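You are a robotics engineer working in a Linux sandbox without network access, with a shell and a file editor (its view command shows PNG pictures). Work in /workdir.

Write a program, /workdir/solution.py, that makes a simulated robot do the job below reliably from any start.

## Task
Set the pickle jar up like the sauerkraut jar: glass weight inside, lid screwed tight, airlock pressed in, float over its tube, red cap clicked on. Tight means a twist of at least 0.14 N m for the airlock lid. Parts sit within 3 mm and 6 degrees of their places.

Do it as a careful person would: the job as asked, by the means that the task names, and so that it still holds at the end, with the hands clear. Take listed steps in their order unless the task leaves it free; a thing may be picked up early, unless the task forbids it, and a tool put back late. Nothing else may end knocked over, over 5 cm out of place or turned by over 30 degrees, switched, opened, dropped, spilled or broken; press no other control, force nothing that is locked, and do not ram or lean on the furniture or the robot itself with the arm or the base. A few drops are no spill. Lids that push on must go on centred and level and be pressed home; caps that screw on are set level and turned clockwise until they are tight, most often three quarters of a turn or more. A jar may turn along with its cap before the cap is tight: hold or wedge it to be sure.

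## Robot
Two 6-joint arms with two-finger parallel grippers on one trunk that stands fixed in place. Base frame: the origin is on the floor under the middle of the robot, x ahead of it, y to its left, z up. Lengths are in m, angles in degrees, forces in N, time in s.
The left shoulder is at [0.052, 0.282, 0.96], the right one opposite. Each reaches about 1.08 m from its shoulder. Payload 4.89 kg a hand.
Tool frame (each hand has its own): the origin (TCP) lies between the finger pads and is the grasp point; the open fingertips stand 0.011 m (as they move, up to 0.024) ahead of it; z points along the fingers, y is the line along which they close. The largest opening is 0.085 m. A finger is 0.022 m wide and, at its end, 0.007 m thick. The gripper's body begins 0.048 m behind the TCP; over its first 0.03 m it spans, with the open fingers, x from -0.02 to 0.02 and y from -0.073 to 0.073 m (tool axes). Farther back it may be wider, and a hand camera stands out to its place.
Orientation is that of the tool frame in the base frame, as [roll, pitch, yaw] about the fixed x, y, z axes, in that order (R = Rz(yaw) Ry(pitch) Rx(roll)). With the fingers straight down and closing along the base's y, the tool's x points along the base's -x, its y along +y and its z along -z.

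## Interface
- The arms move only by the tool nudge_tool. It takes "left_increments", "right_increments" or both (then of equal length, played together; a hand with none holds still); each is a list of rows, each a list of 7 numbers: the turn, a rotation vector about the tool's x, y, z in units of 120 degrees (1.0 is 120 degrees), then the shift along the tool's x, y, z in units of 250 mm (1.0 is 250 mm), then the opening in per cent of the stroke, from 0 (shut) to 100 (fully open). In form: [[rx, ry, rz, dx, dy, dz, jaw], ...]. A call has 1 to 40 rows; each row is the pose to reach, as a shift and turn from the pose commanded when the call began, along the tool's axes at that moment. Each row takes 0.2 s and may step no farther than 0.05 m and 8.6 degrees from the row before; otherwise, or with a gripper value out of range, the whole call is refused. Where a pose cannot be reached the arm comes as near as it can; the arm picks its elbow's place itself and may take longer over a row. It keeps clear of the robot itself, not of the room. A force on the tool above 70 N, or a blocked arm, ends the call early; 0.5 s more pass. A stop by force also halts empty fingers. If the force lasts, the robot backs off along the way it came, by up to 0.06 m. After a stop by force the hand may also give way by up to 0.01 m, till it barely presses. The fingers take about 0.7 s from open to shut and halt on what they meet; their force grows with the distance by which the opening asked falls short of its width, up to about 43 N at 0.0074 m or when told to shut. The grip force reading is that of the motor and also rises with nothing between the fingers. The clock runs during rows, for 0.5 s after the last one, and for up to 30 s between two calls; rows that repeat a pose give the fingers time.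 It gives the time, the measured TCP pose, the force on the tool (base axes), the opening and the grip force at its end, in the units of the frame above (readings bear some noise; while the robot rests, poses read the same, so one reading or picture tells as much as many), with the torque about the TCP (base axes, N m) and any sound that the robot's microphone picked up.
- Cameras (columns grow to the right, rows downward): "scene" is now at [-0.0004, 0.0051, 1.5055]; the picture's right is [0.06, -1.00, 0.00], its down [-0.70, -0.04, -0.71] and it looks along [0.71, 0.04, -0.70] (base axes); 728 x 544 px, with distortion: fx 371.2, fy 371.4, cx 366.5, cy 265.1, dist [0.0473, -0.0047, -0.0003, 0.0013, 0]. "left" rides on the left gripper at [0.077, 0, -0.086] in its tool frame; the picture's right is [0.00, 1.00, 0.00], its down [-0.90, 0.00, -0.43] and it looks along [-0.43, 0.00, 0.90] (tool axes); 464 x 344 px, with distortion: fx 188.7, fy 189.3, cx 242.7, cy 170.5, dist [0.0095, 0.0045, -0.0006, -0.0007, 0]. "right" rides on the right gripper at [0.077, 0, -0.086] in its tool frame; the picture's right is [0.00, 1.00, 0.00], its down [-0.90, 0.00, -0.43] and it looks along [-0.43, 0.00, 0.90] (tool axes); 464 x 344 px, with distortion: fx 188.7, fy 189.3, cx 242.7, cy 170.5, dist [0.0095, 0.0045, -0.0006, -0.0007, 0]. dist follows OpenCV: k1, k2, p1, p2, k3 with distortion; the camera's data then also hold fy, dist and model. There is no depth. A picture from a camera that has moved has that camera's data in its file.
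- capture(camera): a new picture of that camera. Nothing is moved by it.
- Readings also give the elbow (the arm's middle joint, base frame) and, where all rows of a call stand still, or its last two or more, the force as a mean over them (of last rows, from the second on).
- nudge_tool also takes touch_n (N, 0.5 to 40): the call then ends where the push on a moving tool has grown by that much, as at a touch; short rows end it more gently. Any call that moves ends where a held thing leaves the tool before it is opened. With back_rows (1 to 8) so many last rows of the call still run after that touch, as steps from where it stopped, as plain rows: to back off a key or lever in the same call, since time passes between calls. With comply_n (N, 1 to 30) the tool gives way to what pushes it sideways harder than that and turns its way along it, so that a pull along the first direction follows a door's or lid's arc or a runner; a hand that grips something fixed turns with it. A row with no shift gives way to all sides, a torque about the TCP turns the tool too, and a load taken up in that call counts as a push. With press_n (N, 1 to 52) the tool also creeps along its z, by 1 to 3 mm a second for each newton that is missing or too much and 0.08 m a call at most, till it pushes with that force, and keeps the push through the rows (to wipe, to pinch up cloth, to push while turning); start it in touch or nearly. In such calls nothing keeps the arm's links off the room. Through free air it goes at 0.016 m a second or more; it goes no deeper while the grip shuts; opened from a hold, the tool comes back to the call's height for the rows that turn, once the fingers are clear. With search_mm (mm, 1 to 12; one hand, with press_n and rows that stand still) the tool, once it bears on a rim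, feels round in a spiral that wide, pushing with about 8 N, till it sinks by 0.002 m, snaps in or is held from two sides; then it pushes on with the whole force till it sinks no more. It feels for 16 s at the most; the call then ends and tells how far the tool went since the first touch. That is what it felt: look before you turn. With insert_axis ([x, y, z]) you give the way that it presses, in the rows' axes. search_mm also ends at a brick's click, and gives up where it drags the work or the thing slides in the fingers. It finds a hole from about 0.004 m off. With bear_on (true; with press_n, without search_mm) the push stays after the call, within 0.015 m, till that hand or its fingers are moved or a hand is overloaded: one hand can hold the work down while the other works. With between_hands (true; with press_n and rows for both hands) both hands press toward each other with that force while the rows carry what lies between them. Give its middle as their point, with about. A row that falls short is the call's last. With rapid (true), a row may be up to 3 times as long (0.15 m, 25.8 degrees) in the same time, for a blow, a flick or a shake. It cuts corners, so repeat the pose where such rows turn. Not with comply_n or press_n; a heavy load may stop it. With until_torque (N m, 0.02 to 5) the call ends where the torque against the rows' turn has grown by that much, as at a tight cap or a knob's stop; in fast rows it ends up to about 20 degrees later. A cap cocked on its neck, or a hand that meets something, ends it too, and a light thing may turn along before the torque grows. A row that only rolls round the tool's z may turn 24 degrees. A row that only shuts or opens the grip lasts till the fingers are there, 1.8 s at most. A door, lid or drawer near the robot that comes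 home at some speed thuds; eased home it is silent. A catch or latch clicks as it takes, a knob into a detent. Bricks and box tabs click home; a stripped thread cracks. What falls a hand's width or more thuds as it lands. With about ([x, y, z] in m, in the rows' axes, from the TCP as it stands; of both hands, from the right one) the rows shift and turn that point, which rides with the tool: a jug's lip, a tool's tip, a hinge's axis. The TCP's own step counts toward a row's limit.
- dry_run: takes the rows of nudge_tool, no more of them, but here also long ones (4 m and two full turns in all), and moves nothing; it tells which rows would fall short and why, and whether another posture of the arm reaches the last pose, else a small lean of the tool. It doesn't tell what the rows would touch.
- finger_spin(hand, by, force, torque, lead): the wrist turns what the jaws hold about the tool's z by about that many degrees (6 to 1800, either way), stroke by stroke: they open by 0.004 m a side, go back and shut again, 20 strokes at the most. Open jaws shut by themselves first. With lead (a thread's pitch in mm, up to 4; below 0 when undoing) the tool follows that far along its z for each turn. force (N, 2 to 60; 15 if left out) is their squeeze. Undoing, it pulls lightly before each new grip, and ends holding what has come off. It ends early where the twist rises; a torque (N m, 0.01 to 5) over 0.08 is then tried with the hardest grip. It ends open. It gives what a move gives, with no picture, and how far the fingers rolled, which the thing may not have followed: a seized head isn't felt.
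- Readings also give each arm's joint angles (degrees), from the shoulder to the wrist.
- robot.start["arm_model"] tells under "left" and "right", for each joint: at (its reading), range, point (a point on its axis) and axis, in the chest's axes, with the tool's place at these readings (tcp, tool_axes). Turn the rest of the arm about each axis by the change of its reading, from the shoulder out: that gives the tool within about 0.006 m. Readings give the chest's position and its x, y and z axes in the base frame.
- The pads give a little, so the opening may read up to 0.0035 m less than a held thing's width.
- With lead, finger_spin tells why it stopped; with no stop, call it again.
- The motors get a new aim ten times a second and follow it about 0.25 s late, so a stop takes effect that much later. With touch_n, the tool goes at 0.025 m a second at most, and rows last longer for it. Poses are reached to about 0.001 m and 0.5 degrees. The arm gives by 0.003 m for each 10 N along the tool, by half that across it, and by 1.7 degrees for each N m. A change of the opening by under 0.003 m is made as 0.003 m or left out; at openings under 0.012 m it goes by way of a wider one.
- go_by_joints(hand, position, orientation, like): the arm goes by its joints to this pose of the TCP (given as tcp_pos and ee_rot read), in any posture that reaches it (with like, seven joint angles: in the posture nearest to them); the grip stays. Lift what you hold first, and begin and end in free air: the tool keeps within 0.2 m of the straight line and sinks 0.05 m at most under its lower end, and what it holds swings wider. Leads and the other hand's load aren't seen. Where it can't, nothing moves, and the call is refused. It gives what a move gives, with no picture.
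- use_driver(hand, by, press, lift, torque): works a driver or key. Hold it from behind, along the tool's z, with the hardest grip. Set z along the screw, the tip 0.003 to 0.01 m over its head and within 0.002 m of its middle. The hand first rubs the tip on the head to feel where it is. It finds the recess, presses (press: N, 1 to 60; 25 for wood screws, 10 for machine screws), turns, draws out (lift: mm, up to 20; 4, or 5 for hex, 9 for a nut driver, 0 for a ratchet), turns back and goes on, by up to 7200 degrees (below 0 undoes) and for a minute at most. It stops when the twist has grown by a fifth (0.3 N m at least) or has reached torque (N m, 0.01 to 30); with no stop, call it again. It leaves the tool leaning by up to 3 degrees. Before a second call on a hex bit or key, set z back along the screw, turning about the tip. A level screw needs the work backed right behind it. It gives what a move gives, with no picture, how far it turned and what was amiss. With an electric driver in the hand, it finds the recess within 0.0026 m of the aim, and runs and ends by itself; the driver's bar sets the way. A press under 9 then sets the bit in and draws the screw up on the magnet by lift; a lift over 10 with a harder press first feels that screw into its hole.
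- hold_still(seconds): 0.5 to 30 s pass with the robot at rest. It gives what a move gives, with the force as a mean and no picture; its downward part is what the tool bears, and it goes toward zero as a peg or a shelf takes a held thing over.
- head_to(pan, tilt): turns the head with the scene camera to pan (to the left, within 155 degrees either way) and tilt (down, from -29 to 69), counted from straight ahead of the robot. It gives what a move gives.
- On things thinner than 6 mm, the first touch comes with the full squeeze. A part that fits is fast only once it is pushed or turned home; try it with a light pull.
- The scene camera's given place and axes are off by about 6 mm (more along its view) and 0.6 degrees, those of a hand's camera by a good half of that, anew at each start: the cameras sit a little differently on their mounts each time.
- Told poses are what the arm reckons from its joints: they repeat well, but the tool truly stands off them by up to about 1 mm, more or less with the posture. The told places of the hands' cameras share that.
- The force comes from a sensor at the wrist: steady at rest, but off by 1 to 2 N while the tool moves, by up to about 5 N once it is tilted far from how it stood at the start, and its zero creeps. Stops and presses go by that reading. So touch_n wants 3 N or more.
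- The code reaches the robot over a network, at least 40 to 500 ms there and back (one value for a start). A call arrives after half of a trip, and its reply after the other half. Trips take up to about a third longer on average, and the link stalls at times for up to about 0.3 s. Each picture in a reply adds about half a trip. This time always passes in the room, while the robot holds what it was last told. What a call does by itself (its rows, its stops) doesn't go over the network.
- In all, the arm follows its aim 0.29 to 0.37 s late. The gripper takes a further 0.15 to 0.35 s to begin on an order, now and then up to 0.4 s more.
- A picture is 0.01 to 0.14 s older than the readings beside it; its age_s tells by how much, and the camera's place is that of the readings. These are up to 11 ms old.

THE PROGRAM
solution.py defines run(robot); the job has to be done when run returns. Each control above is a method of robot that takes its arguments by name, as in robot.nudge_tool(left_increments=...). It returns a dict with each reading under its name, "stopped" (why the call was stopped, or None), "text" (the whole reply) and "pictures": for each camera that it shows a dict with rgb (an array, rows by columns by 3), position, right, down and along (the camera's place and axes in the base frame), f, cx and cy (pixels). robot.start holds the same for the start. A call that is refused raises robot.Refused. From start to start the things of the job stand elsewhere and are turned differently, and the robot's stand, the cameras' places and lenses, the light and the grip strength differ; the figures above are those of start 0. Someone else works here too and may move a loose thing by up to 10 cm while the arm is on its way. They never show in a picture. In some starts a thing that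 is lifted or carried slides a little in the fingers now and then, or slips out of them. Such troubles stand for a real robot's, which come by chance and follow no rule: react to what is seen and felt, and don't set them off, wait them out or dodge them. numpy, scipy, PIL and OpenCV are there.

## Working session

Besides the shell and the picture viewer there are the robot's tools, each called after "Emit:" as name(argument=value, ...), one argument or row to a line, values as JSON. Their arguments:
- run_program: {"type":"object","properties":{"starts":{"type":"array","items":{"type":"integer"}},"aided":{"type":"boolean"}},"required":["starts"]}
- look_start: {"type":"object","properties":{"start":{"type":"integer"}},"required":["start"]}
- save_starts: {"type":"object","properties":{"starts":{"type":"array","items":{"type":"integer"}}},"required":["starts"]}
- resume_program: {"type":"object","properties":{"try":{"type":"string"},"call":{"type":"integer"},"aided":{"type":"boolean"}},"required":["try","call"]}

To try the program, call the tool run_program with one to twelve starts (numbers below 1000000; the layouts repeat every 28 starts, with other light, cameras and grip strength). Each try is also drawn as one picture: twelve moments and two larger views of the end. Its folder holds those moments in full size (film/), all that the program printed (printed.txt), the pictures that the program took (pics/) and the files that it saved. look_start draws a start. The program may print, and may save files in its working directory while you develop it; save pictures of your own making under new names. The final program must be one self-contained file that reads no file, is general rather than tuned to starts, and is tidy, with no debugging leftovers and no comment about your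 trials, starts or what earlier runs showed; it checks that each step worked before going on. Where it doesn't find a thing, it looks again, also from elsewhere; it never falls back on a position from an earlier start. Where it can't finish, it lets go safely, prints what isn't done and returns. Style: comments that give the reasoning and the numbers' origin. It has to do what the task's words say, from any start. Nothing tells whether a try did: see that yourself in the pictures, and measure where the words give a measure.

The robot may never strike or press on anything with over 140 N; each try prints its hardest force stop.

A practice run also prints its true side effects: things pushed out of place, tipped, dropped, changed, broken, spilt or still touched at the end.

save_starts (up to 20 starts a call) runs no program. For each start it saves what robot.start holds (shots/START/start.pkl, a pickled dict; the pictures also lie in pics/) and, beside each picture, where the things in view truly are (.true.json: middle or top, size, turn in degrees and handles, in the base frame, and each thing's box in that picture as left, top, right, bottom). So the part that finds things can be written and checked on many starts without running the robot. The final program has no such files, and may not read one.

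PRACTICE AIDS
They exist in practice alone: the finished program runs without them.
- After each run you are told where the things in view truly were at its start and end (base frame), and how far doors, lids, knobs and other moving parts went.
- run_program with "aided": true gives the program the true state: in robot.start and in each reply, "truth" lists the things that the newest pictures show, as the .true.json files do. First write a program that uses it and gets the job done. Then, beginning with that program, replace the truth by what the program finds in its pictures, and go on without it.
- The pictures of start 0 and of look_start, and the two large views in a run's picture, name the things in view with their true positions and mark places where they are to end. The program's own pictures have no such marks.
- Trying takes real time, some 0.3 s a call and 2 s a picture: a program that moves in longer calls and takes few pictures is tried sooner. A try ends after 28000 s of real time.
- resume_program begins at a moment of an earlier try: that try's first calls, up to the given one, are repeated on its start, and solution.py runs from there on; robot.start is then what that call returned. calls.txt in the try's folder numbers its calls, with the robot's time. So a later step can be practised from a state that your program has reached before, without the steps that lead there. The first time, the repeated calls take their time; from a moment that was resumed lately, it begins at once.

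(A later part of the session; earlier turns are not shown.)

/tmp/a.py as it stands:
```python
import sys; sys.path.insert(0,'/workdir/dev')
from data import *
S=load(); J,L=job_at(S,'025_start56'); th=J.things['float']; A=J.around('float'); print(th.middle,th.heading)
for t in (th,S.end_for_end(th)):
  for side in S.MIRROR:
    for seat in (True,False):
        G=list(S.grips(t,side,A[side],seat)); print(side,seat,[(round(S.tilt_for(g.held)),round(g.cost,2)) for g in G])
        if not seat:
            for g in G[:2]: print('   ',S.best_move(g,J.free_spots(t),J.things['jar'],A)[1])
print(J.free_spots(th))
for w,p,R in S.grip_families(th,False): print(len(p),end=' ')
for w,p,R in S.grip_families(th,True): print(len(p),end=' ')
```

```bash
cd /workdir && cat src/10_geometry.py src/20_arm.py src/30_plan.py
```

```text
"""Sets the pickle jar up like the sauerkraut jar: weight, lid, airlock, float, cap.

Every part is a solid of revolution of known size. The hand cameras find the parts by
colour and place them by fitting their outlines; a small planner picks hand, grip and way
from a model of the arms and of all that stands on the table. Lengths are in m, angles in
degrees, forces in N; places are in the robot's base frame unless a comment says otherwise.
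"""
import heapq
import math
import re

import cv2
import numpy as np
from scipy.spatial.transform import Rotation

UP = np.array([0.0, 0.0, 1.0])
TABLE = 0.74  # height of the table top


class Trouble(Exception):
    """A step did not work; it may be tried again after a new look."""


# ---------------------------------------------------------------- geometry

def norm(v):
    return np.linalg.norm(v, axis=-1)


def unit(v):
    return v / np.maximum(norm(v), 1e-12)[..., None]


def dot(a, b):
    return np.sum(a * b, axis=-1)


def ramp(values, none, full):
    """0 up to none, 1 from full on, and evenly rising between."""
    return np.clip((values - none) / (full - none), 0, 1)


def spin(vector):
    """The rotation about a vector by its length in degrees."""
    return Rotation.from_rotvec(vector, degrees=True).as_matrix()


def angle_between(a, b):
    return math.degrees(math.acos(np.clip(dot(a, b), -1, 1)))


def attitude(yaw, tilt):
    """Tool axes whose fingers close level and lean from straight down towards the heading yaw.

    With a positive tilt the hand's camera hangs below the gripper, with a negative one above.
    """
    yaw, tilt = np.broadcast_arrays(np.radians(yaw), np.radians(tilt))
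    y = np.stack([-np.sin(yaw), np.cos(yaw), 0 * yaw], -1)
    z = np.stack([np.sin(tilt) * np.cos(yaw), np.sin(tilt) * np.sin(yaw), -np.cos(tilt)], -1)
    return np.stack([np.cross(y, z), y, z], -1)


def frame(axis, x=(1.0, 0.0, 0.0)):
    """Axes whose z is the given axis and whose x lies as near to the given x as it can."""
    y = unit(np.cross(axis, x))
    return np.stack([np.cross(y, axis), y, axis], -1)


# ---------------------------------------------------------------- the things

# Outer shapes as stacked cylinders (radius, from, to) along each thing's axis, measured in
# close pictures of the parts. The lid's wings count as a cylinder as wide as they reach.
SHAPES = {
    "jar": [(0.041, 0.0, 0.110), (0.034, 0.110, 0.126)],
    "weight": [(0.027, 0.0, 0.010), (0.009, 0.010, 0.028)],
    "lid": [(0.037, 0.0, 0.018), (0.029, 0.018, 0.033)],
    "airlock": [(0.0175, 0.017, 0.086), (0.005, 0.0, 0.017)],
    "float": [(0.0115, 0.0, 0.047)],
    "cap": [(0.0205, 0.0, 0.012)],
    "sauerkraut": [(0.041, 0.0, 0.146), (0.0205, 0.146, 0.217)],
    "closed jar": [(0.041, 0.0, 0.112), (0.037, 0.112, 0.130)],
    "moved jar": [(0.141, -0.25, 0.0)],  # where the jar may have been moved to, under its top
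    "idle hand": [(0.11, -0.02, 0.40)],  # round the other gripper, its camera and its wrist
}
JAR_MOUTH = 0.030  # inner radius of the jar's neck
STEM = 0.009  # width of the airlock's stem
BLOCK = np.array([0.070, 0.070, 0.028])  # the drying block
# The leaflet's stand: half depth and half width of its base plate, and the top edge (x, z) of
# the board that leans over the plate from its +x side.
STAND_DEPTH, STAND_WIDTH, STAND_TOP = 0.0965, 0.21, (-0.06, 0.265)

# Height of each part's lower end over the table once it is in its place, as on the
# sauerkraut jar; the weight lies on the pickles.
SEATS = {"weight": 0.094, "lid": 0.112, "airlock": 0.129, "float": 0.149, "cap": 0.205}


class Thing:
    """A thing with the middle of its lower end at origin; the z of its axes is its own up."""

    def __init__(self, kind, origin, axes=np.eye(3)):
        self.kind, self.origin, self.axes = kind, np.array(origin, float), np.array(axes, float)

    @property
    def axis(self):
        return self.axes[:, 2]

    @property
    def lying(self):
        return abs(self.axis[2]) < 0.5

    @property
    def heading(self):
        """Where its top points while it lies on its side."""
        return math.degrees(math.atan2(self.axis[1], self.axis[0]))

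    @property
    def length(self):
        return max(top for _, _, top in SHAPES[self.kind]) if self.kind in SHAPES else 0.0

    @property
    def middle(self):
        return self.origin + self.axis * self.length / 2

    def moved(self, spot, turn=0.0):
        """The thing turned about the vertical and with its middle over another spot (x, y)."""
        R = spin(turn * UP)
        return Thing(self.kind, [*spot[:2], self.middle[2]] + R @ (self.origin - self.middle), R @ self.axes)

    def carried(self, p, R):
        """The thing in the base frame, if it is given in the frame of a tool at p, R."""
        return Thing(self.kind, p + R @ self.origin, R @ self.axes)

    def seen_from(self, p, R):
        """The thing in the frame of a tool at p, R."""
        return Thing(self.kind, R.T @ (self.origin - p), R.T @ self.axes)

    def distance(self, points):
        """How far points are outside the thing; never more than they truly are."""
        x, y, z = np.moveaxis((points - self.origin) @ self.axes, -1, 0)
        if self.kind == "block":
            return outside(abs(x) - BLOCK[0] / 2, abs(y) - BLOCK[1] / 2, z - BLOCK[2])
        if self.kind == "stand":
            top_x, top_z = STAND_TOP
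            slopes = []
            for side in (-1, 1):
                run = STAND_DEPTH - side * top_x
                slopes.append(((side * x - STAND_DEPTH) * top_z + z * run) / math.hypot(top_z, run))
            return outside(np.maximum(np.maximum(*slopes), z - top_z), abs(y) - STAND_WIDTH)
        r = np.hypot(x, y)
        solid = np.min([outside(r - radius, np.maximum(low - z, z - high))
                        for radius, low, high in SHAPES[self.kind]], axis=0)
        if self.kind == "jar":  # open down to the pickles
            return np.maximum(solid, np.minimum(JAR_MOUTH - r, z - SEATS["weight"]))
        return solid

    def spheres(self):
        """Points on the thing's rims, as spheres (x, y, z, radius) without size."""
        t = np.radians(np.arange(0, 360, 30))
        rims = [np.stack([radius * np.cos(t), radius * np.sin(t), z + 0 * t], -1)
                for radius, low, high in SHAPES[self.kind] for z in (low, high)]
        points = self.origin + np.concatenate(rims) @ self.axes.T
        return np.concatenate([points, np.zeros((len(points), 1))], -1)


def outside(*excesses):
    """Signed distance to a box-like body, from how far a point exceeds each pair of its faces."""
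    return (np.sqrt(sum(np.maximum(e, 0) ** 2 for e in excesses))
            + np.minimum(np.max(excesses, axis=0), 0))


# ---------------------------------------------------------------- the arms' model

# From robot.start["arm_model"], for the right arm; the left one is its mirror image.
ARM_BASE = np.array([0.06, -0.42, 0.96])
UPPER_ARM, FOREARM, WRIST_LINK, TOOL_LENGTH = 0.425, 0.392, 0.100, 0.242
SHOULDER_OFFSET, FOREARM_OFFSET, WRIST_OFFSET = 0.138, 0.007, 0.134  # beside the arm's plane
# Joint ranges to plan in: a few degrees inside the true ones, and clear of the stretched elbow
# and the stretched wrist, where small moves of the tool take large moves of the joints.
JOINT_LOW = np.array([-40.0, -60.0, 12.0, -20.0, 20.0, -171.0])
JOINT_HIGH = np.array([80.0, 108.0, 150.0, 230.0, 160.0, 171.0])
MIRROR = {"right": np.ones(3), "left": np.array([1.0, -1.0, 1.0])}
FULLY_OPEN = 0.085
PAD = 0.011  # half the width of a finger pad


def joints_for(side, p, R):
    """Joint angles (elbow up, as at the start) for tool poses; NaN where there are none."""
    m = MIRROR[side]
    x, z = R[..., 0] * m, R[..., 2] * m
    wrist = p * m - TOOL_LENGTH * z - ARM_BASE
    with np.errstate(invalid="ignore"):
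        pan = np.arctan2(wrist[..., 1], wrist[..., 0]) - np.arcsin(WRIST_OFFSET / norm(wrist[..., :2]))
        ahead = np.stack([np.cos(pan), np.sin(pan), 0 * pan], -1)
        pitch = np.arctan2(-dot(z, ahead), -z[..., 2])
        link = np.cos(pitch)[..., None] * ahead - np.sin(pitch)[..., None] * UP
        reach = wrist - WRIST_LINK * link
        out, rise = dot(reach, ahead), reach[..., 2]
        elbow = np.arccos((out**2 + rise**2 - UPPER_ARM**2 - FOREARM**2) / (2 * UPPER_ARM * FOREARM))
        lift = np.arctan2(out, rise) - np.arctan2(FOREARM * np.sin(elbow), UPPER_ARM + FOREARM * np.cos(elbow))
        swing = np.arccos(dot(z, np.cross(UP, ahead)))
        roll = np.arctan2(dot(np.cross(x, link), z), -dot(link, x))
    return np.degrees(np.stack(np.broadcast_arrays(pan, lift, elbow, lift + elbow - pitch, swing, roll), -1))


def in_range(q):
    return np.all((q >= JOINT_LOW) & (q <= JOINT_HIGH), axis=-1)


def arm_pose(side, q):
    """Tool place, tool axes and the corners of the arm's links for joint angles."""
    pan, lift, elbow, bend, swing, roll = np.moveaxis(np.radians(q)[..., None], -2, 0)
    ahead = np.concatenate([np.cos(pan), np.sin(pan), 0 * pan], -1)
    beside = np.cross(UP, ahead)
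    pitch = lift + elbow - bend
    link = np.cos(pitch) * ahead - np.sin(pitch) * UP
    z = np.cos(swing) * beside + np.sin(swing) * np.cross(beside, link)
    x = -np.cos(roll) * link - np.sin(roll) * np.cross(z, link)
    upper = UPPER_ARM * (np.sin(lift) * ahead + np.cos(lift) * UP)
    lower = upper + FOREARM * (np.sin(lift + elbow) * ahead + np.cos(lift + elbow) * UP)
    wrist = lower + WRIST_OFFSET * beside
    corners = [SHOULDER_OFFSET * beside, upper + SHOULDER_OFFSET * beside, upper + FOREARM_OFFSET * beside,
               lower + FOREARM_OFFSET * beside, wrist, wrist + WRIST_LINK * link]
    m = MIRROR[side]
    corners = (np.stack(corners, -2) + ARM_BASE) * m
    x, z = x * m, z * m
    return corners[..., -1, :] + TOOL_LENGTH * z, np.stack([x, np.cross(z, x), z], -1), corners


def arm_spheres(side, q):
    """Spheres (x, y, z, radius) round the links; the joint housings reach past the corners."""
    corners = arm_pose(side, q)[2]
    spheres = []
    for link, radius, shares in ((0, 0.062, np.linspace(0.2, 1, 7)), (1, 0.066, (-0.1, 0.5, 1.0)),
                                 (2, 0.046, np.linspace(0.1, 0.9, 8)), (3, 0.046, (-0.12, 0.15, 0.5)),
                                 (4, 0.046, (-0.2, 0.15, 0.5))):
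        a, b = corners[..., link, None, :], corners[..., link + 1, None, :]
        centres = a + np.array(shares)[:, None] * (b - a)
        spheres.append(np.concatenate([centres, np.full(centres.shape[:-1] + (1,), radius)], -1))
    return np.concatenate(spheres, -2)


def fingertip(gap):
    """How far the fingertips stand ahead of the TCP: they swing on links 57.5 mm long."""
    return math.sqrt(0.0575**2 - (gap / 2 - 0.0055) ** 2) - 0.033


def pad_spheres(gap):
    """Points on the two finger pads in the tool frame, as spheres without size."""
    return np.array([(x, side * (gap / 2 + y), fingertip(gap) - z, 0.0) for side in (-1, 1)
                     for x in np.linspace(-PAD, PAD, 5) for y in (0.0, 0.008) for z in (0.0, 0.012, 0.028)])


def hand_spheres(gap):
    """Spheres round the rest of the hand in the tool frame: knuckles, body, plug and camera."""
    half, tip = gap / 2, fingertip(gap)
    knuckle = [(0.007, half + 0.012, tip - 0.040, 0.008), (0.007, half + 0.024, tip - 0.051, 0.009),
               (0.006, half / 2 + 0.041, tip - 0.072, 0.010), (0.006, 0.060, -0.080, 0.012),
               (0.013, half / 2 + 0.011, tip / 2 - 0.062, 0.007)]
    spheres = [(i * x, j * y, z, r) for x, y, z, r in knuckle for i in (-1, 1) for j in (-1, 1)]
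    spheres += [(0, 0, z, 0.044) for z in (-0.100, -0.130, -0.160, -0.190, -0.225, -0.260)]
    return np.array(spheres + [(0.083, 0, -0.098, 0.022), (0.056, 0, -0.113, 0.014), (-0.044, 0, -0.102, 0.022)])


def placed(spheres, p, R):
    """Spheres of the tool frame in the base frame, for each tool pose."""
    centres = p[..., None, :] + spheres[:, :3] @ np.swapaxes(R, -1, -2)
    return np.concatenate([centres, np.broadcast_to(spheres[:, 3:], centres.shape[:-1] + (1,))], -1)


def room_for(spheres, things, floor=TABLE):
    """The least distance from each set of spheres to the things and to the table top."""
    centres, radii = spheres[..., :3], spheres[..., 3]
    gaps = [centres[..., 2] - floor] + [thing.distance(centres) for thing in things]
    return np.min(np.min(gaps, axis=0) - radii, axis=-1)


# ---------------------------------------------------------------- planning

# For each part: its width where it is held, and the lowest level on it that a finger may reach
# while it stands upright. That is over the weight's disc, over the table for lid and cap, and
# high on the float so that most of it can go into the airlock before it is let go.
HOLDS = {"weight": (0.018, 0.013), "lid": (0.074, 0.003), "airlock": (0.035, 0.045),
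         "float": (0.023, 0.034), "cap": (0.041, 0.0015)}
# Height over the table of the rim that each part has to pass on its way to its seat.
RIMS = {"weight": 0.126, "lid": 0.126, "airlock": 0.146, "float": 0.215, "cap": 0.214}
FLOAT_DROP = 0.184  # the float is let go here: over the tube's end, the fingers 3 mm over the rim
HOVER = 0.020  # a part waits this far over its rim for a last look
LOOK_HEIGHT = 0.055  # the open hand waits this far over its grip for a last look
RELEASE = 0.008  # how much wider than a part the fingers open to let it go
HEADINGS = np.arange(-180.0, 180.0, 10.0)
TILTS = (0, 12, -12, 24, -24, 36, -36, -48)  # at +48 the camera would touch the table


class Grip:
    """One way to take a part: hand, tool pose, the part's width there and the opening on the way."""

    def __init__(self, side, p, R, width, opening, thing, cost):
        self.side, self.p, self.R, self.width, self.opening = side, p, R, width, opening
        self.thing, self.held, self.cost = thing, thing.seen_from(p, R), cost

    def onto(self, thing):
        """The tool pose of the same grip on the part at another place on the table."""
        turn = spin((thing.heading - self.thing.heading) * UP) if thing.lying else np.eye(3)
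        return thing.middle + turn @ (self.p - self.thing.middle), turn @ self.R


def tilt_for(held):
    """The tool's tilt at which the part that it holds stands upright."""
    return math.degrees(math.atan2(-held.axis[0], -held.axis[2]))


def corner_drop(tilt):
    """How far a pad's lowest corner lies under the middle of its square end."""
    return PAD * (abs(math.cos(math.radians(tilt))) + abs(math.sin(math.radians(tilt))))


def pose_costs(side, p, R, gap, things, rises, own=()):
    """What it costs to go straight down onto each tool pose; infinite where it can't be done.

    The pads need 1.5 mm beside other things and the hand 6 mm, as places are known to about
    1 mm; the links need 12 mm, as their model is rough. More room than that is cheaper, and so
    are a bent elbow and a bent wrist. The things in own are those that the pads work on.
    """
    raised = p[:, None] + np.array(rises)[:, None] * UP
    q = joints_for(side, raised, R[:, None])
    costs = np.full(len(p), np.inf)
    ok = in_range(q).all(-1)
    if not ok.any():
        return costs
    raised, q, R = raised[ok], q[ok], R[ok, None]
    pads = room_for(placed(pad_spheres(gap), raised, R), things, floor=-np.inf).min(-1) - 0.0015
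    hand = placed(hand_spheres(gap), raised, R)
    body = np.minimum(room_for(hand, things) - 0.006, room_for(hand, own, floor=-np.inf) + 0.002).min(-1)
    links = room_for(arm_spheres(side, q), [*things, *own]).min(-1) - 0.012
    cost = (3 * np.exp(-pads / 0.003) + 1.5 * np.exp(-body / 0.006) + 1.5 * np.exp(-links / 0.012)
            + np.exp(-(q[..., 2].min(-1) - JOINT_LOW[2]) / 10) + (abs(q[:, 0, 4] - 90) / 70) ** 2
            + 0.3 * (q[:, 0, 5] / 170) ** 2)
    costs[ok] = np.where(np.min([pads, body, links], axis=0) > 0, cost, np.inf)
    return costs


def level_grips(lowest, width, tilt, headings):
    """Tool poses whose fingers close level about the vertical through a point, and reach down to it.

    The vertical runs through the middle of the pads' square ends, which gives a long line of
    contact at any tilt.
    """
    R = attitude(headings, tilt)
    return lowest + corner_drop(tilt) * UP - (fingertip(width) - PAD) * R[..., 2], R


def upright_grips(thing, tilt, headings=HEADINGS):
    """Tool poses that take a standing part as low as the fingers may."""
    width, lowest = HOLDS[thing.kind]
    return level_grips(thing.origin + lowest * UP, width, tilt, headings)


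def lying_grips(thing, tilt, level, width):
    """Tool poses that take a part on its side at a level of its axis, rolled a little if need be."""
    R = frame(thing.axis, UP) @ attitude(np.array([0, 10, -10, 20, -20]) + (180 if tilt > 0 else 0), tilt)
    p = thing.origin + level * thing.axis - (fingertip(width) - PAD) * R[..., 2]
    outward = -unit(R[..., 2] - dot(R[..., 2], thing.axis)[:, None] * thing.axis)
    low = placed(pad_spheres(width + 0.006), p, R)[..., 2].min(-1)
    shift = np.maximum(TABLE + 0.0025 - low, 0) / outward[:, 2]
    keep = shift < 0.007  # farther out, the pads would miss the part's widest line
    return (p + shift[:, None] * outward)[keep], R[keep]


def grip_families(thing, to_seat):
    """Width and tool poses of each way to hold a part, be it to seat it or only to move it."""
    width, lowest = HOLDS[thing.kind]
    if not thing.lying:
        return [(width, *upright_grips(thing, tilt)) for tilt in TILTS]
    families = []
    if thing.kind == "float" and not to_seat:  # it is short enough to be taken by its ends
        lowest_point, headings = np.append(thing.middle[:2], TABLE + 0.0025), thing.heading + np.array([90, -90])
        families += [(thing.length, *level_grips(lowest_point, thing.length, tilt, headings)) for tilt in TILTS]
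    for tilt in (sign * t for t in ((40, 50, 60, 75, 90) if to_seat else (60, 75, 90, 105, 120)) for sign in (1, -1)):
        if thing.kind != "airlock":
            holds = [(lowest + corner_drop(tilt) if to_seat else thing.length / 2, width)]
        elif to_seat:
            holds = [(level, width) for level in (0.040, 0.050, 0.060, 0.070, 0.078)]
        else:  # hard by the drying block, only an end or the stem can be got at
            holds = [(level, width) for level in (0.022, 0.035, 0.050, 0.065, 0.080)]
            holds.append((0.013 - corner_drop(tilt), STEM))
        families += [(across, *lying_grips(thing, tilt, level, across)) for level, across in holds]
    return families


def grips(thing, side, things, to_seat):
    """The cheapest grip of each family for one hand."""
    for width, p, R in grip_families(thing, to_seat):
        options = []
        # Narrower jaws fit between things but leave less room for error about the part.
        for play, dearer in ((0.016, 0.0), (0.010, 0.3), (0.006, 1.0)):
            opening = min(width + play, FULLY_OPEN)
            costs = pose_costs(side, p, R, opening, things, (0, 0.015, 0.035, LOOK_HEIGHT), [thing])
            costs += dearer + 4 * abs(R[:, 2, 1]) + 0.6 * (R[:, 2, 2] + 1)
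            if np.isfinite(costs).any():
                best = np.argmin(costs)
                options.append(Grip(side, p[best], R[best], width, opening, thing, costs[best]))
        if options:
            grip = min(options, key=lambda option: option.cost)
            if thing.kind == "airlock":  # held near its middle, it pivots least in the fingers
                grip.cost += min(1.0, ((grip.held.origin @ grip.held.axis + 0.045) / 0.03) ** 2)
            yield grip


def seat_pose(held, origin, heading):
    """Tool poses at which the held part stands upright with its lower end at origin."""
    R = attitude(heading, tilt_for(held))
    return origin - R @ held.origin, R


def split_stack(jar, things):
    """The things that are not on the jar's axis, and those that are."""
    stack = [thing for thing in things if norm((thing.origin - jar.origin)[:2]) < 0.01]
    return [thing for thing in things if thing not in stack], stack


def seat_costs(held, side, jar, things):
    """What it costs to bring the held part down onto the jar, for each of HEADINGS."""
    kind, tilt = held.kind, tilt_for(held)
    if abs(tilt) > 95:
        return np.full(len(HEADINGS), np.inf)
    lowest = FLOAT_DROP if kind == "float" else SEATS[kind]
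    travel = RIMS[kind] + HOVER - lowest
    p, R = seat_pose(held, jar.origin + lowest * UP, HEADINGS)
    others, stack = split_stack(jar, things)
    costs = pose_costs(side, p, R, HOLDS[kind][0] + RELEASE, others, (0, travel / 2, travel + 0.01), stack)
    return costs + (tilt / 70) ** 2


def best_transfer(thing, jar, around):
    """The cheapest grip from which the same hand can seat the part, or None.

    around holds, for each side, the other things that are in that hand's way.
    """
    options = [grip for side in MIRROR for grip in grips(thing, side, around[side], True)]
    for grip in options:
        grip.cost += seat_costs(grip.held, grip.side, jar, around[grip.side]).min()
    return min((grip for grip in options if np.isfinite(grip.cost)), key=lambda grip: grip.cost, default=None)


def best_move(grip, spots, jar, around):
    """Where to lay a part down again so that it can be taken well; spots are free, the best first."""
    best, least = None, np.inf
    for spot in spots:
        for turn in (0, 45, -45, 90, -90, 135, -135, 180) if grip.thing.lying else (0,):
            there = grip.thing.moved(spot, turn)
            p, R = grip.onto(there)
            cost = pose_costs(grip.side, p[None], R[None], grip.opening, around[grip.side], (0, LOOK_HEIGHT))[0]
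            onward = best_transfer(there, jar, around) if cost < least else None
            if onward and cost + onward.cost < least:
                best, least = there, cost + onward.cost
        if least < 2.0:  # as good as a part that lies well from the start
            break
    return best, least


def best_stroke(lid, around):
    """Hand, tilt and first and last heading of the longest easy clockwise turn of the lid on the jar."""
    best, most = None, -np.inf
    for side in MIRROR:
        others, stack = split_stack(lid, around[side])
        for tilt in (0, 12, -12, 24, -24):
            p, R = upright_grips(lid, tilt, HEADINGS[::-1])
            easy = pose_costs(side, p, R, FULLY_OPEN, others, (-0.006, 0.02, 0.04), stack) < 2.5
            roll = joints_for(side, p, R)[:, 5]
            for first in np.flatnonzero(easy):
                run = (first + np.arange(len(easy))) % len(easy)
                jumps = np.abs(np.diff(roll[run], prepend=roll[first])) > 45  # the wrist's stop
                sweep = 10 * (np.argmax(np.append(~easy[run] | jumps, True)) - 1)
                if sweep >= 30 and min(sweep, 240) - 4 * abs(tilt) > most:
                    heading = HEADINGS[::-1][first]
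                    best, most = (side, tilt, heading, heading - sweep), min(sweep, 240) - 4 * abs(tilt)
    if best is None:
        raise Trouble("neither hand has room to turn the lid")
    return best


def leg(side, start, end, step):
    """Tool poses from start to end: a straight line, turning as the joints would, eased at both ends."""
    (p0, R0), (p1, R1) = start, end
    q0, q1 = joints_for(side, p0, R0), joints_for(side, p1, R1)
    axes = arm_pose(side, q0 + np.linspace(0, 1, 9)[:, None] * (q1 - q0))[1]
    turn = np.degrees((Rotation.from_matrix(axes[1:]) * Rotation.from_matrix(axes[:-1]).inv()).magnitude())
    # Easing makes the middle 1.5 times as fast as the mean; a row may turn 8.6 degrees.
    count = max(2, math.ceil(1.5 * max(norm(p1 - p0) / step, 8 * turn.max() / 7.5)))
    t = np.arange(1, count + 1)[:, None] / count
    t = t * t * (3 - 2 * t)
    return p0 + t * (p1 - p0), arm_pose(side, q0 + t * (q1 - q0))[1]


def route(side, start, goal, gap, things, held=None):
    """The corners of the cheapest clear way from start to goal, through raised and drawn-in poses."""
    tool = np.concatenate([pad_spheres(gap), hand_spheres(gap)] + ([held.spheres()] if held else []))
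    # Someone may move the jar while the hand is on its way, so the hand had better pass over it.
    zones = [Thing("moved jar", max((part.origin + part.length * UP for part in split_stack(jar, things)[1]), key=lambda top: top[2]))
             for jar in things if jar.kind == "jar"]

    def room(p, R, obstacles):
        q = joints_for(side, p, R)
        clear = np.minimum(room_for(placed(tool, p, R), obstacles), room_for(arm_spheres(side, q), obstacles))
        return q, np.where(np.isnan(clear), -1.0, clear)

    nodes = [start, goal]
    for p, R in (start, goal):
        inward = unit((ARM_BASE * MIRROR[side] - p) * [1, 1, 0])
        nodes += [(p + rise * UP + pull * inward, R) for rise in (0, 0.04, 0.09, 0.15, 0.22, 0.30)
                  for pull in (0, 0.07, 0.16, 0.28) if rise or pull]
    q, clear = room(np.array([p for p, _ in nodes]), np.array([R for _, R in nodes]), things)
    usable = [0, 1] + [i for i in range(2, len(nodes)) if in_range(q[i]) and clear[i] > 0.01]
    if np.isnan(q[:2]).any():
        raise Trouble("the hand can't reach there")
    slack = np.array([3, 3, 8, 3, 8, 3])
    low, high = np.minimum(JOINT_LOW - slack, q[0] - 1), np.maximum(JOINT_HIGH + slack, q[0] + 1)

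    def toll(a, b):
        """What a leg costs beyond its length: it needs 8 mm of room, except near a cramped end, and should have 25."""
        p, R = leg(side, nodes[a], nodes[b], 0.012)
        along, free = room(p, R, things)
        need = np.minimum(0.008, np.min([clear[i] - 0.002 + 0.05 * norm(p - nodes[i][0]) for i in (0, 1)], axis=0))
        steps = abs(np.diff(along, axis=0, prepend=q[[a]])).max(-1)
        if not (np.all((along > low) & (along < high)) and steps.max() < 25 and np.all(free >= need)):
            return np.inf
        sideways = norm(np.diff(p, axis=0, prepend=[nodes[a][0]])[:, :2]) + 0.001 * steps
        return sideways @ (12 * ramp(free, 0.025, 0.008) + 3 * (room(p, R, zones)[1] < 0.005))

    # Dijkstra's search, which works out a leg's toll only when it is about to use it. Each corner
    # costs a little, and a part is carried low and by a short way, in case it should slip.
    queue, before = [(0.0, 0, 0, True)], {}
    while queue and queue[0][0] < np.inf:
        cost, node, parent, paid = heapq.heappop(queue)
        if node in before:
            continue
        if not paid:
            heapq.heappush(queue, (cost + toll(parent, node), node, parent, True))
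            continue
        before[node] = parent
        if node == 1:
            way = [1]
            while before[way[0]]:
                way.insert(0, before[way[0]])
            return [nodes[i] for i in way]
        for other in usable:
            if other not in before:
                length = norm(nodes[other][0] - nodes[node][0]) + 0.0003 * abs(q[other] - q[node]).max()
                heapq.heappush(queue, (cost + length + 0.02, other, node, False))
    raise Trouble("there is no clear way for the hand")
```

```bash
cd /workdir && cat src/40_hand.py src/50_views.py src/55_fit.py
```

```text
# ---------------------------------------------------------------- the hands

class Hand:
    """One arm: its latest readings, the part it holds (in the tool frame) and its basic moves."""

    def __init__(self, robot, side):
        self.robot, self.side = robot, side
        self.held, self.width, self.source = None, 0.0, None  # source: the tool pose where it was taken
        self.snapped = False
        self.read(robot.start)
        self.opening = min(self.gap, FULLY_OPEN)
        self.unloaded = self.force, self.torque
        self.told_mount, self.mount = (camera_of(robot.start["pictures"][side]).seen_from(self.p, self.R) for _ in range(2))
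        self.calibration = mount_guess(self)

    def read(self, reply):
        self.p = np.array(reply[self.side + "_tcp_pos"])
        self.R = Rotation.from_euler("xyz", reply[self.side + "_ee_rot"], degrees=True).as_matrix()
        self.force = np.array(reply[self.side + "_wrist_force"])
        self.torque = np.array(reply[self.side + "_wrist_torque"])
        self.gap = reply[self.side + "_finger_gap"]

    @property
    def part(self):
        """The held part in the base frame."""
        return self.held.carried(self.p, self.R)

    @property
    def holds(self):
        return self.held is not None and self.gap > self.width - 0.005

    @property
    def push(self):
        """The force with which the tool bears down, since tare."""
        return self.force[2] - self.unloaded[0][2]

    def twist(self, centre):
        """The torque against a clockwise turn about the vertical through centre, since tare."""
        force, torque = self.force - self.unloaded[0], self.torque - self.unloaded[1]
        return (torque + np.cross(self.p - centre, force))[2]

    def tare(self):
        """Takes the wrist's zero, which changes with the tool's tilt and with time."""
        self.wait()
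        self.unloaded = self.force, self.torque

    def follow(self, places, axes, **options):
        """Plays tool poses as rows. Tells whether a stop asked for in options ended them."""
        places, axes = np.array(places), np.array(axes)
        while len(places):
            turns = Rotation.from_matrix(self.R.T @ axes[:40]).as_rotvec(degrees=True)
            # A rotation vector wraps round at 180 degrees, so such a turn takes two calls.
            count = np.argmax(np.append(norm(turns) > 170, True))
            rows = np.column_stack([turns[:count] / 120, (places[:count] - self.p) @ self.R / 0.25,
                                    np.full(count, 100 * self.opening / FULLY_OPEN)])
            reply = self.robot.nudge_tool(**{self.side + "_increments": rows.tolist()}, **options)
            self.read(reply)
            self.snapped |= bool(re.search(r"heard:.*(snap|click)", reply["text"]))
            stop = reply["stopped"]
            if self.held and not self.holds:
                raise Trouble(f"the {self.held.kind} left the fingers")
            if stop and "asked" in stop:
                return True
            if stop or "out of reach" in reply["text"]:
                raise Trouble(stop or f"the {self.side} arm fell short")
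            places, axes = places[count:], axes[count:]
        return False

    def line(self, p, R=None, step=0.015, **options):
        """Goes straight to a pose close by, in rows of at most step."""
        turn = np.zeros(3) if R is None else Rotation.from_matrix(R @ self.R.T).as_rotvec(degrees=True)
        count = max(1, math.ceil(max(norm(p - self.p) / step, norm(turn) / 5)))
        t = np.arange(1, count + 1)[:, None] / count
        return self.follow(self.p + t * (p - self.p), spin(t * turn) @ self.R, **options)

    def settle(self, p, R):
        """Goes to a pose close by and takes out most of what the arm misses it by."""
        for _ in range(3):
            self.line(p, R)
            if norm(p - self.p) < 0.0004 and abs(R - self.R).max() < 0.005:
                break

    def wait(self, rows=3):
        """Stands still, which also gives the force as a mean."""
        self.follow([self.p] * rows, [self.R] * rows)

    def look(self):
        self.wait()
        return View(self, self.robot.capture(camera=self.side)["pictures"][self.side])

    def jaws(self, opening):
        self.opening = opening
        self.wait()

    def travel(self, p, R, things):
        """Goes a long way round things, more slowly with a part in the fingers."""
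        if not self.held and abs(self.gap - self.opening) > 0.003:
            self.wait()  # for the fingers
        if norm(p - self.p) < 0.008 and abs(R - self.R).max() < 0.1:
            return self.settle(p, R)
        for corner in route(self.side, (self.p, self.R), (p, R), self.gap, things, self.held):
            self.follow(*leg(self.side, (self.p, self.R), corner, 0.025 if self.held else 0.045))

    def lower(self, p, R):
        """Goes down to a pose until it touches something; 4 N is clear of the reading's error."""
        return self.line(p, R, step=0.003, touch_n=4)

    def press(self, most):
        """Bears down harder and harder until a snap is heard, the force is reached or the tool sinks on.

        The arm's give turns each 4 mm asked for into about 7 N, and a part that slides in the
        fingers can't run away under such steps.
        """
        self.snapped, start = False, self.p[2]
        for _ in range(14):
            if self.snapped or self.push > most or start - self.p[2] > 0.005:
                break
            self.follow([self.p - 0.004 * UP] * 3, [self.R] * 3)
        reached = self.push
        self.relieve()
        return reached

    def relieve(self):
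        """Takes the push off, so that the tool won't jump when the fingers open."""
        for _ in range(8):
            if self.push < 2.5:
                break
            self.follow([self.p + 0.00045 * self.push * UP] * 3, [self.R] * 3)

    def let_go(self, rise=LOOK_HEIGHT):
        """Opens a little wider than the part and goes straight up."""
        self.held = None
        self.jaws(min(self.width + RELEASE, FULLY_OPEN))
        self.line(self.p + rise * UP)


# ---------------------------------------------------------------- pictures

def camera_of(picture):
    """A picture's camera as it is told; its axes are the picture's right, down and along."""
    return Thing("camera", picture["position"], np.transpose([picture[k] for k in ("right", "down", "along")]))


def finger_hulls(gap):
    """Corners of convex bodies that cover the gripper as its camera sees it, in the tool frame."""
    half, tip = gap / 2, fingertip(gap)
    pad = [(PAD, half, tip), (PAD, half + 0.007, tip), (PAD, half, tip - 0.038), (0.008, half + 0.0135, tip - 0.008),
           (0.008, half + 0.018, tip - 0.038)]
    inner = [(0.014, half, tip - 0.042), (0.014, half + 0.014, tip - 0.034), (0.020, 0.006, -0.075),
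             (0.020, 0.045, -0.075)]
    outer = [(0.014, half + 0.008, tip - 0.040), (0.014, half + 0.030, tip - 0.042), (0.014, 0.072, -0.075),
             (0.014, 0.030, -0.075)]
    body = [(0.020, 0.0, -0.053), (0.020, 0.020, -0.053), (0.036, 0.0, -0.075), (0.028, 0.040, -0.075)]
    return [np.array([(i * x, side * y, z) for x, y, z in hull for i in (-1, 1)])
            for hull in (pad, inner, outer, body) for side in (-1, 1)]


class View:
    """A new picture of a hand's camera, with the tool's pose and opening at that time."""

    def __init__(self, hand, picture):
        self.hand, self.gap, self.lens = hand, hand.gap, picture
        told = camera_of(picture)
        self.R = told.axes @ hand.told_mount.axes.T
        self.p = told.origin - self.R @ hand.told_mount.origin
        self.rgb = cv2.GaussianBlur(picture["rgb"].astype(np.float32), (0, 0), 0.6)

    @property
    def camera(self):
        return self.hand.mount.carried(self.p, self.R)

    def pixels(self, points):
        """Column and row of points; those behind the camera or far to its side land off the picture."""
        camera, lens = self.camera, self.lens
        x, y, z = np.moveaxis((points - camera.origin) @ camera.axes, -1, 0)
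        z = np.maximum(z, np.hypot(x, y) / 3 + 1e-9)
        x, y = x / z, y / z
        k1, k2, p1, p2, k3 = lens["dist"]
        r2 = np.minimum(x * x + y * y, 2.6)  # the picture's corners; the polynomial is no good beyond
        gain = 1 + r2 * (k1 + r2 * (k2 + r2 * k3))
        return np.stack([lens["cx"] + lens["f"] * (x * gain + 2 * p1 * x * y + p2 * (r2 + 2 * x * x)),
                         lens["cy"] + lens["fy"] * (y * gain + 2 * p2 * x * y + p1 * (r2 + 2 * y * y))], -1)

    def past(self, hulls=(), fingers=True):
        """1 for the pixels that are over 2 px clear of the picture's edge, the gripper and convex bodies."""
        free = np.zeros(self.rgb.shape[:2], np.float32)
        free[2:-2, 2:-2] = 1
        for hull in [*hulls, *(self.p + hull @ self.R.T for hull in finger_hulls(self.gap) if fingers)]:
            corners = cv2.convexHull(np.round(self.pixels(hull)).astype(np.int32))
            cv2.fillConvexPoly(free, corners, 0)
            cv2.polylines(free, [corners], True, 0, 3)
        return free


def sample(image, pixels):
    """An image's values at a table of pixel places; 0 off the picture."""
    return cv2.remap(image, pixels.astype(np.float32), None, cv2.INTER_LINEAR)


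# ---------------------------------------------------------------- fitting outlines

# The cylinders (radius, from, to) whose edges show in pictures, measured like SHAPES. Of the jar
# that is its brine, as the glass hardly shows.
OUTLINES = {
    "jar": [(0.038, 0.007, 0.0945), (0.0335, 0.1255, 0.1265)],
    "weight": [(0.0262, 0.001, 0.0102), (0.0083, 0.0115, 0.0275)],
    "lid": [(0.0368, 0.0008, 0.018), (0.0127, 0.018, 0.032), (0.0088, 0.0325, 0.0333)],
    "airlock": [(0.0173, 0.0183, 0.0858), (0.015, 0.022, 0.0858), (0.003, 0.0, 0.018), (0.004, 0.022, 0.061)],
    "float": [(0.01125, 0.0005, 0.047)],
    "cap": [(0.0202, 0.0003, 0.0122)],
    "sauerkraut": [(0.040, 0.004, 0.098), (0.037, 0.112, 0.130), (0.0205, 0.205, 0.217)],
}
WOOD = unit(np.array([199.0, 153.0, 105.0]))  # the table's mean colour in pictures
# Shadows and grain change mostly the wood's brightness, so such a change counts only a quarter.
CONTRAST = np.eye(3) - 0.75 * np.outer(WOOD, WOOD)


class Prism:
    """An upright piece of a thing, from the corners (x, y) of its base, counterclockwise."""

    def __init__(self, thing, base, low, high):
        self.thing, self.round = thing, len(base) > 4
        self.low, self.high = (thing.origin + np.insert(base, 2, z, axis=1) @ thing.axes.T for z in (low, high))
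        self.corners = np.concatenate([self.low, self.high])

    def edges(self, eye):
        """The ends of the edges that can be seen from a point."""
        low, high, axis = self.low, self.high, self.thing.axis
        next_low, next_high = np.roll(low, -1, 0), np.roll(high, -1, 0)
        wall = dot(np.cross(next_low - low, axis), eye - low) > 0
        foot, top = wall | (dot(eye - low[0], axis) < 0), wall | (dot(eye - high[0], axis) > 0)
        side = wall != np.roll(wall, 1)
        return (np.concatenate([low[foot], high[top], low[side]]),
                np.concatenate([next_low[foot], next_high[top], high[side]]))


def prisms(thing):
    square = np.array([(1, 1), (-1, 1), (-1, -1), (1, -1)])
    if thing.kind == "block":
        return [Prism(thing, square * BLOCK[:2] / 2, 0.0, BLOCK[2])]
    if thing.kind == "stand":
        return [Prism(thing, square * [STAND_DEPTH, STAND_WIDTH], 0.0, 0.002)]
    t = np.radians(np.arange(0, 360, 7.5))
    return [Prism(thing, radius * np.stack([np.cos(t), np.sin(t)], -1), low, high)
            for radius, low, high in OUTLINES[thing.kind]]


def finger_edges(gap):
    """The ends of the pads' edges that stand against the background, in the tool frame."""
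    half, tip = gap / 2 + 0.00015, fingertip(gap) - 0.00015  # the sizes that calibrated pictures show
    line = np.array([(0.0087, half + 0.0076, tip - 0.006), (0.0087, half + 0.0076, tip), (0.0087, half, tip),
                     (-PAD, half, tip), (-PAD, half, tip - 0.030)])
    lines = np.array([line, line * [1, -1, 1]])
    return lines[:, :-1].reshape(-1, 3), lines[:, 1:].reshape(-1, 3)


class Outline:
    """Points on a model's edges, each with the picture's edges that lie across it."""

    STEP = 0.5  # px between samples across an edge

    def __init__(self, view, starts, ends, free, reach):
        self.view = view
        lengths = norm(view.pixels(ends) - view.pixels(starts))
        counts = np.clip(np.round(lengths / 2.5), 1, 60).astype(int)
        shares = np.concatenate([(np.arange(count) + 0.5) / count for count in counts])[:, None]
        starts, ends = np.repeat(starts, counts, 0), np.repeat(ends, counts, 0)
        self.points = starts + shares * (ends - starts)
        pixels = view.pixels(self.points)
        along = unit(view.pixels(self.points + 1e-5 * unit(ends - starts)) - pixels)
        across = along[:, ::-1] * [1, -1]
        # How many px a point moves across its edge for each m that it moves in space.
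        self.gradients = np.stack([dot(view.pixels(self.points + 1e-5 * e) - pixels, across) for e in np.eye(3)], -1) / 1e-5
        # Neighbours within 2.5 px share their errors, so they share their weight.
        self.weights = np.repeat(np.minimum(lengths / counts / 2.5, 1), counts) * (sample(free, pixels[None])[0] > 0.99)

        steps = np.arange(-reach - 1, reach + 1.1, self.STEP)
        line = pixels[:, None] + steps[:, None] * across[:, None]
        profile = sum(sample(view.rgb, line + k * along[:, None]) for k in (-1.5, 0, 1.5)) / 3
        slope = norm((profile[:, 2:] - profile[:, :-2]) @ CONTRAST) / (profile.mean((1, 2))[:, None] + 40)
        before, here, after = slope[:, :-2], slope[:, 1:-1], slope[:, 2:]
        peak = (here > before) & (here >= after) & (sample(free, line[:, 2:-2]) > 0.99)
        self.offsets = steps[2:-2] + peak * self.STEP * (after - before) / np.maximum(2 * (2 * here - before - after), 1e-9)
        self.clearness = peak * here**2 / (here**2 + 0.035**2)  # grain and noise reach about 0.02

    def matches(self, shifts, blur):
        """How well each of the picture's edges matches its point, moved across by shifts."""
        return self.clearness * np.exp(-0.5 * ((self.offsets - shifts[:, None]) / blur) ** 2)

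    def scores(self, shifts, blur):
        """How much of the outline lies on edges, for each column of shifts."""
        reach = (self.offsets.shape[1] - 1) / 2 * self.STEP
        steps = np.arange(-reach, reach + 0.1, self.STEP)
        table = np.stack([self.matches(np.full(len(shifts), s), blur).max(1) for s in steps], -1)
        index = np.round((shifts + reach) / self.STEP).astype(int)
        within = (index >= 0) & (index < len(steps))
        return self.weights @ (np.take_along_axis(table, index * within, 1) * within)


class Guess:
    """Things that move as one. freedom has a row (shift, turn) for each move that they may be off by."""

    def __init__(self, things, freedom, in_tool=False):
        self.things, self.freedom, self.in_tool = things, np.reshape(freedom, (-1, 6)), in_tool
        self.pivot, self.amounts = things[0].middle, np.zeros(len(self.freedom))
        self.seen = self.support = 0.0

    def move(self, amounts):
        shift, turn = np.split(amounts @ self.freedom, 2)
        for thing in self.things:
            thing.origin = self.pivot + shift + spin(turn) @ (thing.origin - self.pivot)
            thing.axes = spin(turn) @ thing.axes
        self.pivot, self.amounts = self.pivot + shift, self.amounts + amounts

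    def slopes(self, outline):
        """How many px each point of an outline moves across its edge for each unit of freedom."""
        points, gradients, view = outline.points, outline.gradients, outline.view
        if self.in_tool:
            points, gradients = (points - view.p) @ view.R, gradients @ view.R
        slopes = np.hstack([gradients, np.radians(np.cross(points - self.pivot, gradients))]) @ self.freedom.T
        return -slopes if self.things[0].kind == "camera" else slopes

    def outlines(self, view, others, reach):
        """The outlines in a view, without what nearer pieces hide. A camera is placed by the fingers."""
        if self.things[0].kind == "camera":
            if self.things[0] is not view.hand.mount:
                return []
            ends = (view.p + points @ view.R.T for points in finger_edges(view.gap))
            return [Outline(view, *ends, view.past(fingers=False), reach)]
        eye, outlines = view.camera.origin, []
        own = [piece for thing in self.things for piece in prisms(thing.carried(view.p, view.R) if self.in_tool else thing)]
        solid = [piece for piece in own + [piece for thing in others for piece in prisms(thing)]
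                 if piece.thing.kind not in ("airlock", "jar")]
        for piece in own:
            away = norm(piece.corners.mean(0) - eye)
            nearer = [other.corners for other in solid if norm(other.corners.mean(0) - eye) < away]
            outlines.append(Outline(view, *piece.edges(eye), view.past(nearer), reach))
        return outlines


def fit(views, guesses, things=()):
    """Moves the guesses so that their outlines lie on the edges in the views; things may hide them.

    Each guess first tries many poses within its freedom, as a part has several rims that could
    be taken for each other. Then all are refined together, each edge counting as far as it
    matches. Last, each is told how much of its outline was seen and what share lay on edges.
    """
    def outlines_of(guess, reach):
        found = []
        for view in views:
            others = [thing.carried(view.p, view.R) if other.in_tool else thing for other in guesses
                      for thing in other.things if other is not guess and thing.kind != "camera"]
            found += guess.outlines(view, [*others, *things], reach)
        return found

    for guess in guesses:
        trials = np.random.default_rng(0).normal(size=(len(guess.freedom), 3000)) * np.linspace(0, 1.6, 3000)
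        scores = sum(outline.scores(guess.slopes(outline) @ trials, 1.0) for outline in outlines_of(guess, 14))
        guess.move(trials[:, np.argmax(scores - 0.5 * np.sum(trials**2, 0))])

    for blurs in ((2.0, 1.6, 1.3, 1.0, 1.0), (1.0, 0.8, 0.7, 0.7, 0.7)):
        terms = [(guess, outline, np.hstack([other.slopes(outline) * (other is guess or other.things[0] is outline.view.hand.mount)
                                             for other in guesses]))
                 for guess in guesses for outline in outlines_of(guess, 5)]
        moved = np.concatenate([guess.amounts for guess in guesses])
        step = np.zeros(len(moved))
        for blur in blurs:
            normal, pull = np.eye(len(moved)), -moved
            for _, outline, slopes in terms:
                shares = outline.matches(slopes @ step, blur)
                shares *= (outline.weights / (shares.sum(1) + 0.25))[:, None]  # a point may have no edge
                normal = normal + slopes.T @ (slopes * shares.sum(1)[:, None])
                pull = pull + slopes.T @ dot(shares, outline.offsets)
            step = np.linalg.solve(normal, pull)
        for guess, amounts in zip(guesses, np.split(step, np.cumsum([len(guess.amounts) for guess in guesses]))):
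            guess.move(amounts)

    for guess in guesses:
        own = [(outline, slopes) for owner, outline, slopes in terms if owner is guess]
        guess.seen = sum(outline.weights.sum() for outline, _ in own)
        guess.support = sum(outline.weights @ outline.matches(slopes @ step, 1.0).max(1)
                            for outline, slopes in own) / max(guess.seen, 1)


def freedom(shifts=(), turns=()):
    """Rows for a Guess from the likely shifts and turns (rotation vectors)."""
    return [[*shift, 0, 0, 0] for shift in shifts] + [[0, 0, 0, *turn] for turn in turns]


def mount_guess(hand):
    """A hand's camera sits about 3 mm and 0.35 degrees off its told place."""
    return Guess([hand.mount], freedom(0.0025 * np.eye(3), 0.3 * np.eye(3)), in_tool=True)


def table_guess(things, error):
    """Things on the table may be off sideways by about error; what is not round may be turned, too."""
    turns = [700 * error * UP] if things[0].lying or things[0].kind == "block" else []
    if things[0].kind == "stand":
        turns = [250 * error * UP]
    return Guess(things, freedom(error * np.eye(3)[:2], turns))


def grip_guess(held, error):
    """A held part may have slid along the pads by about error and have pivoted between them."""
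    guess = Guess([held], freedom([(error, 0, 0), (0, 0.0003, 0), (0, 0, error)], [(0, 1200 * error, 0)]), in_tool=True)
    return guess
```

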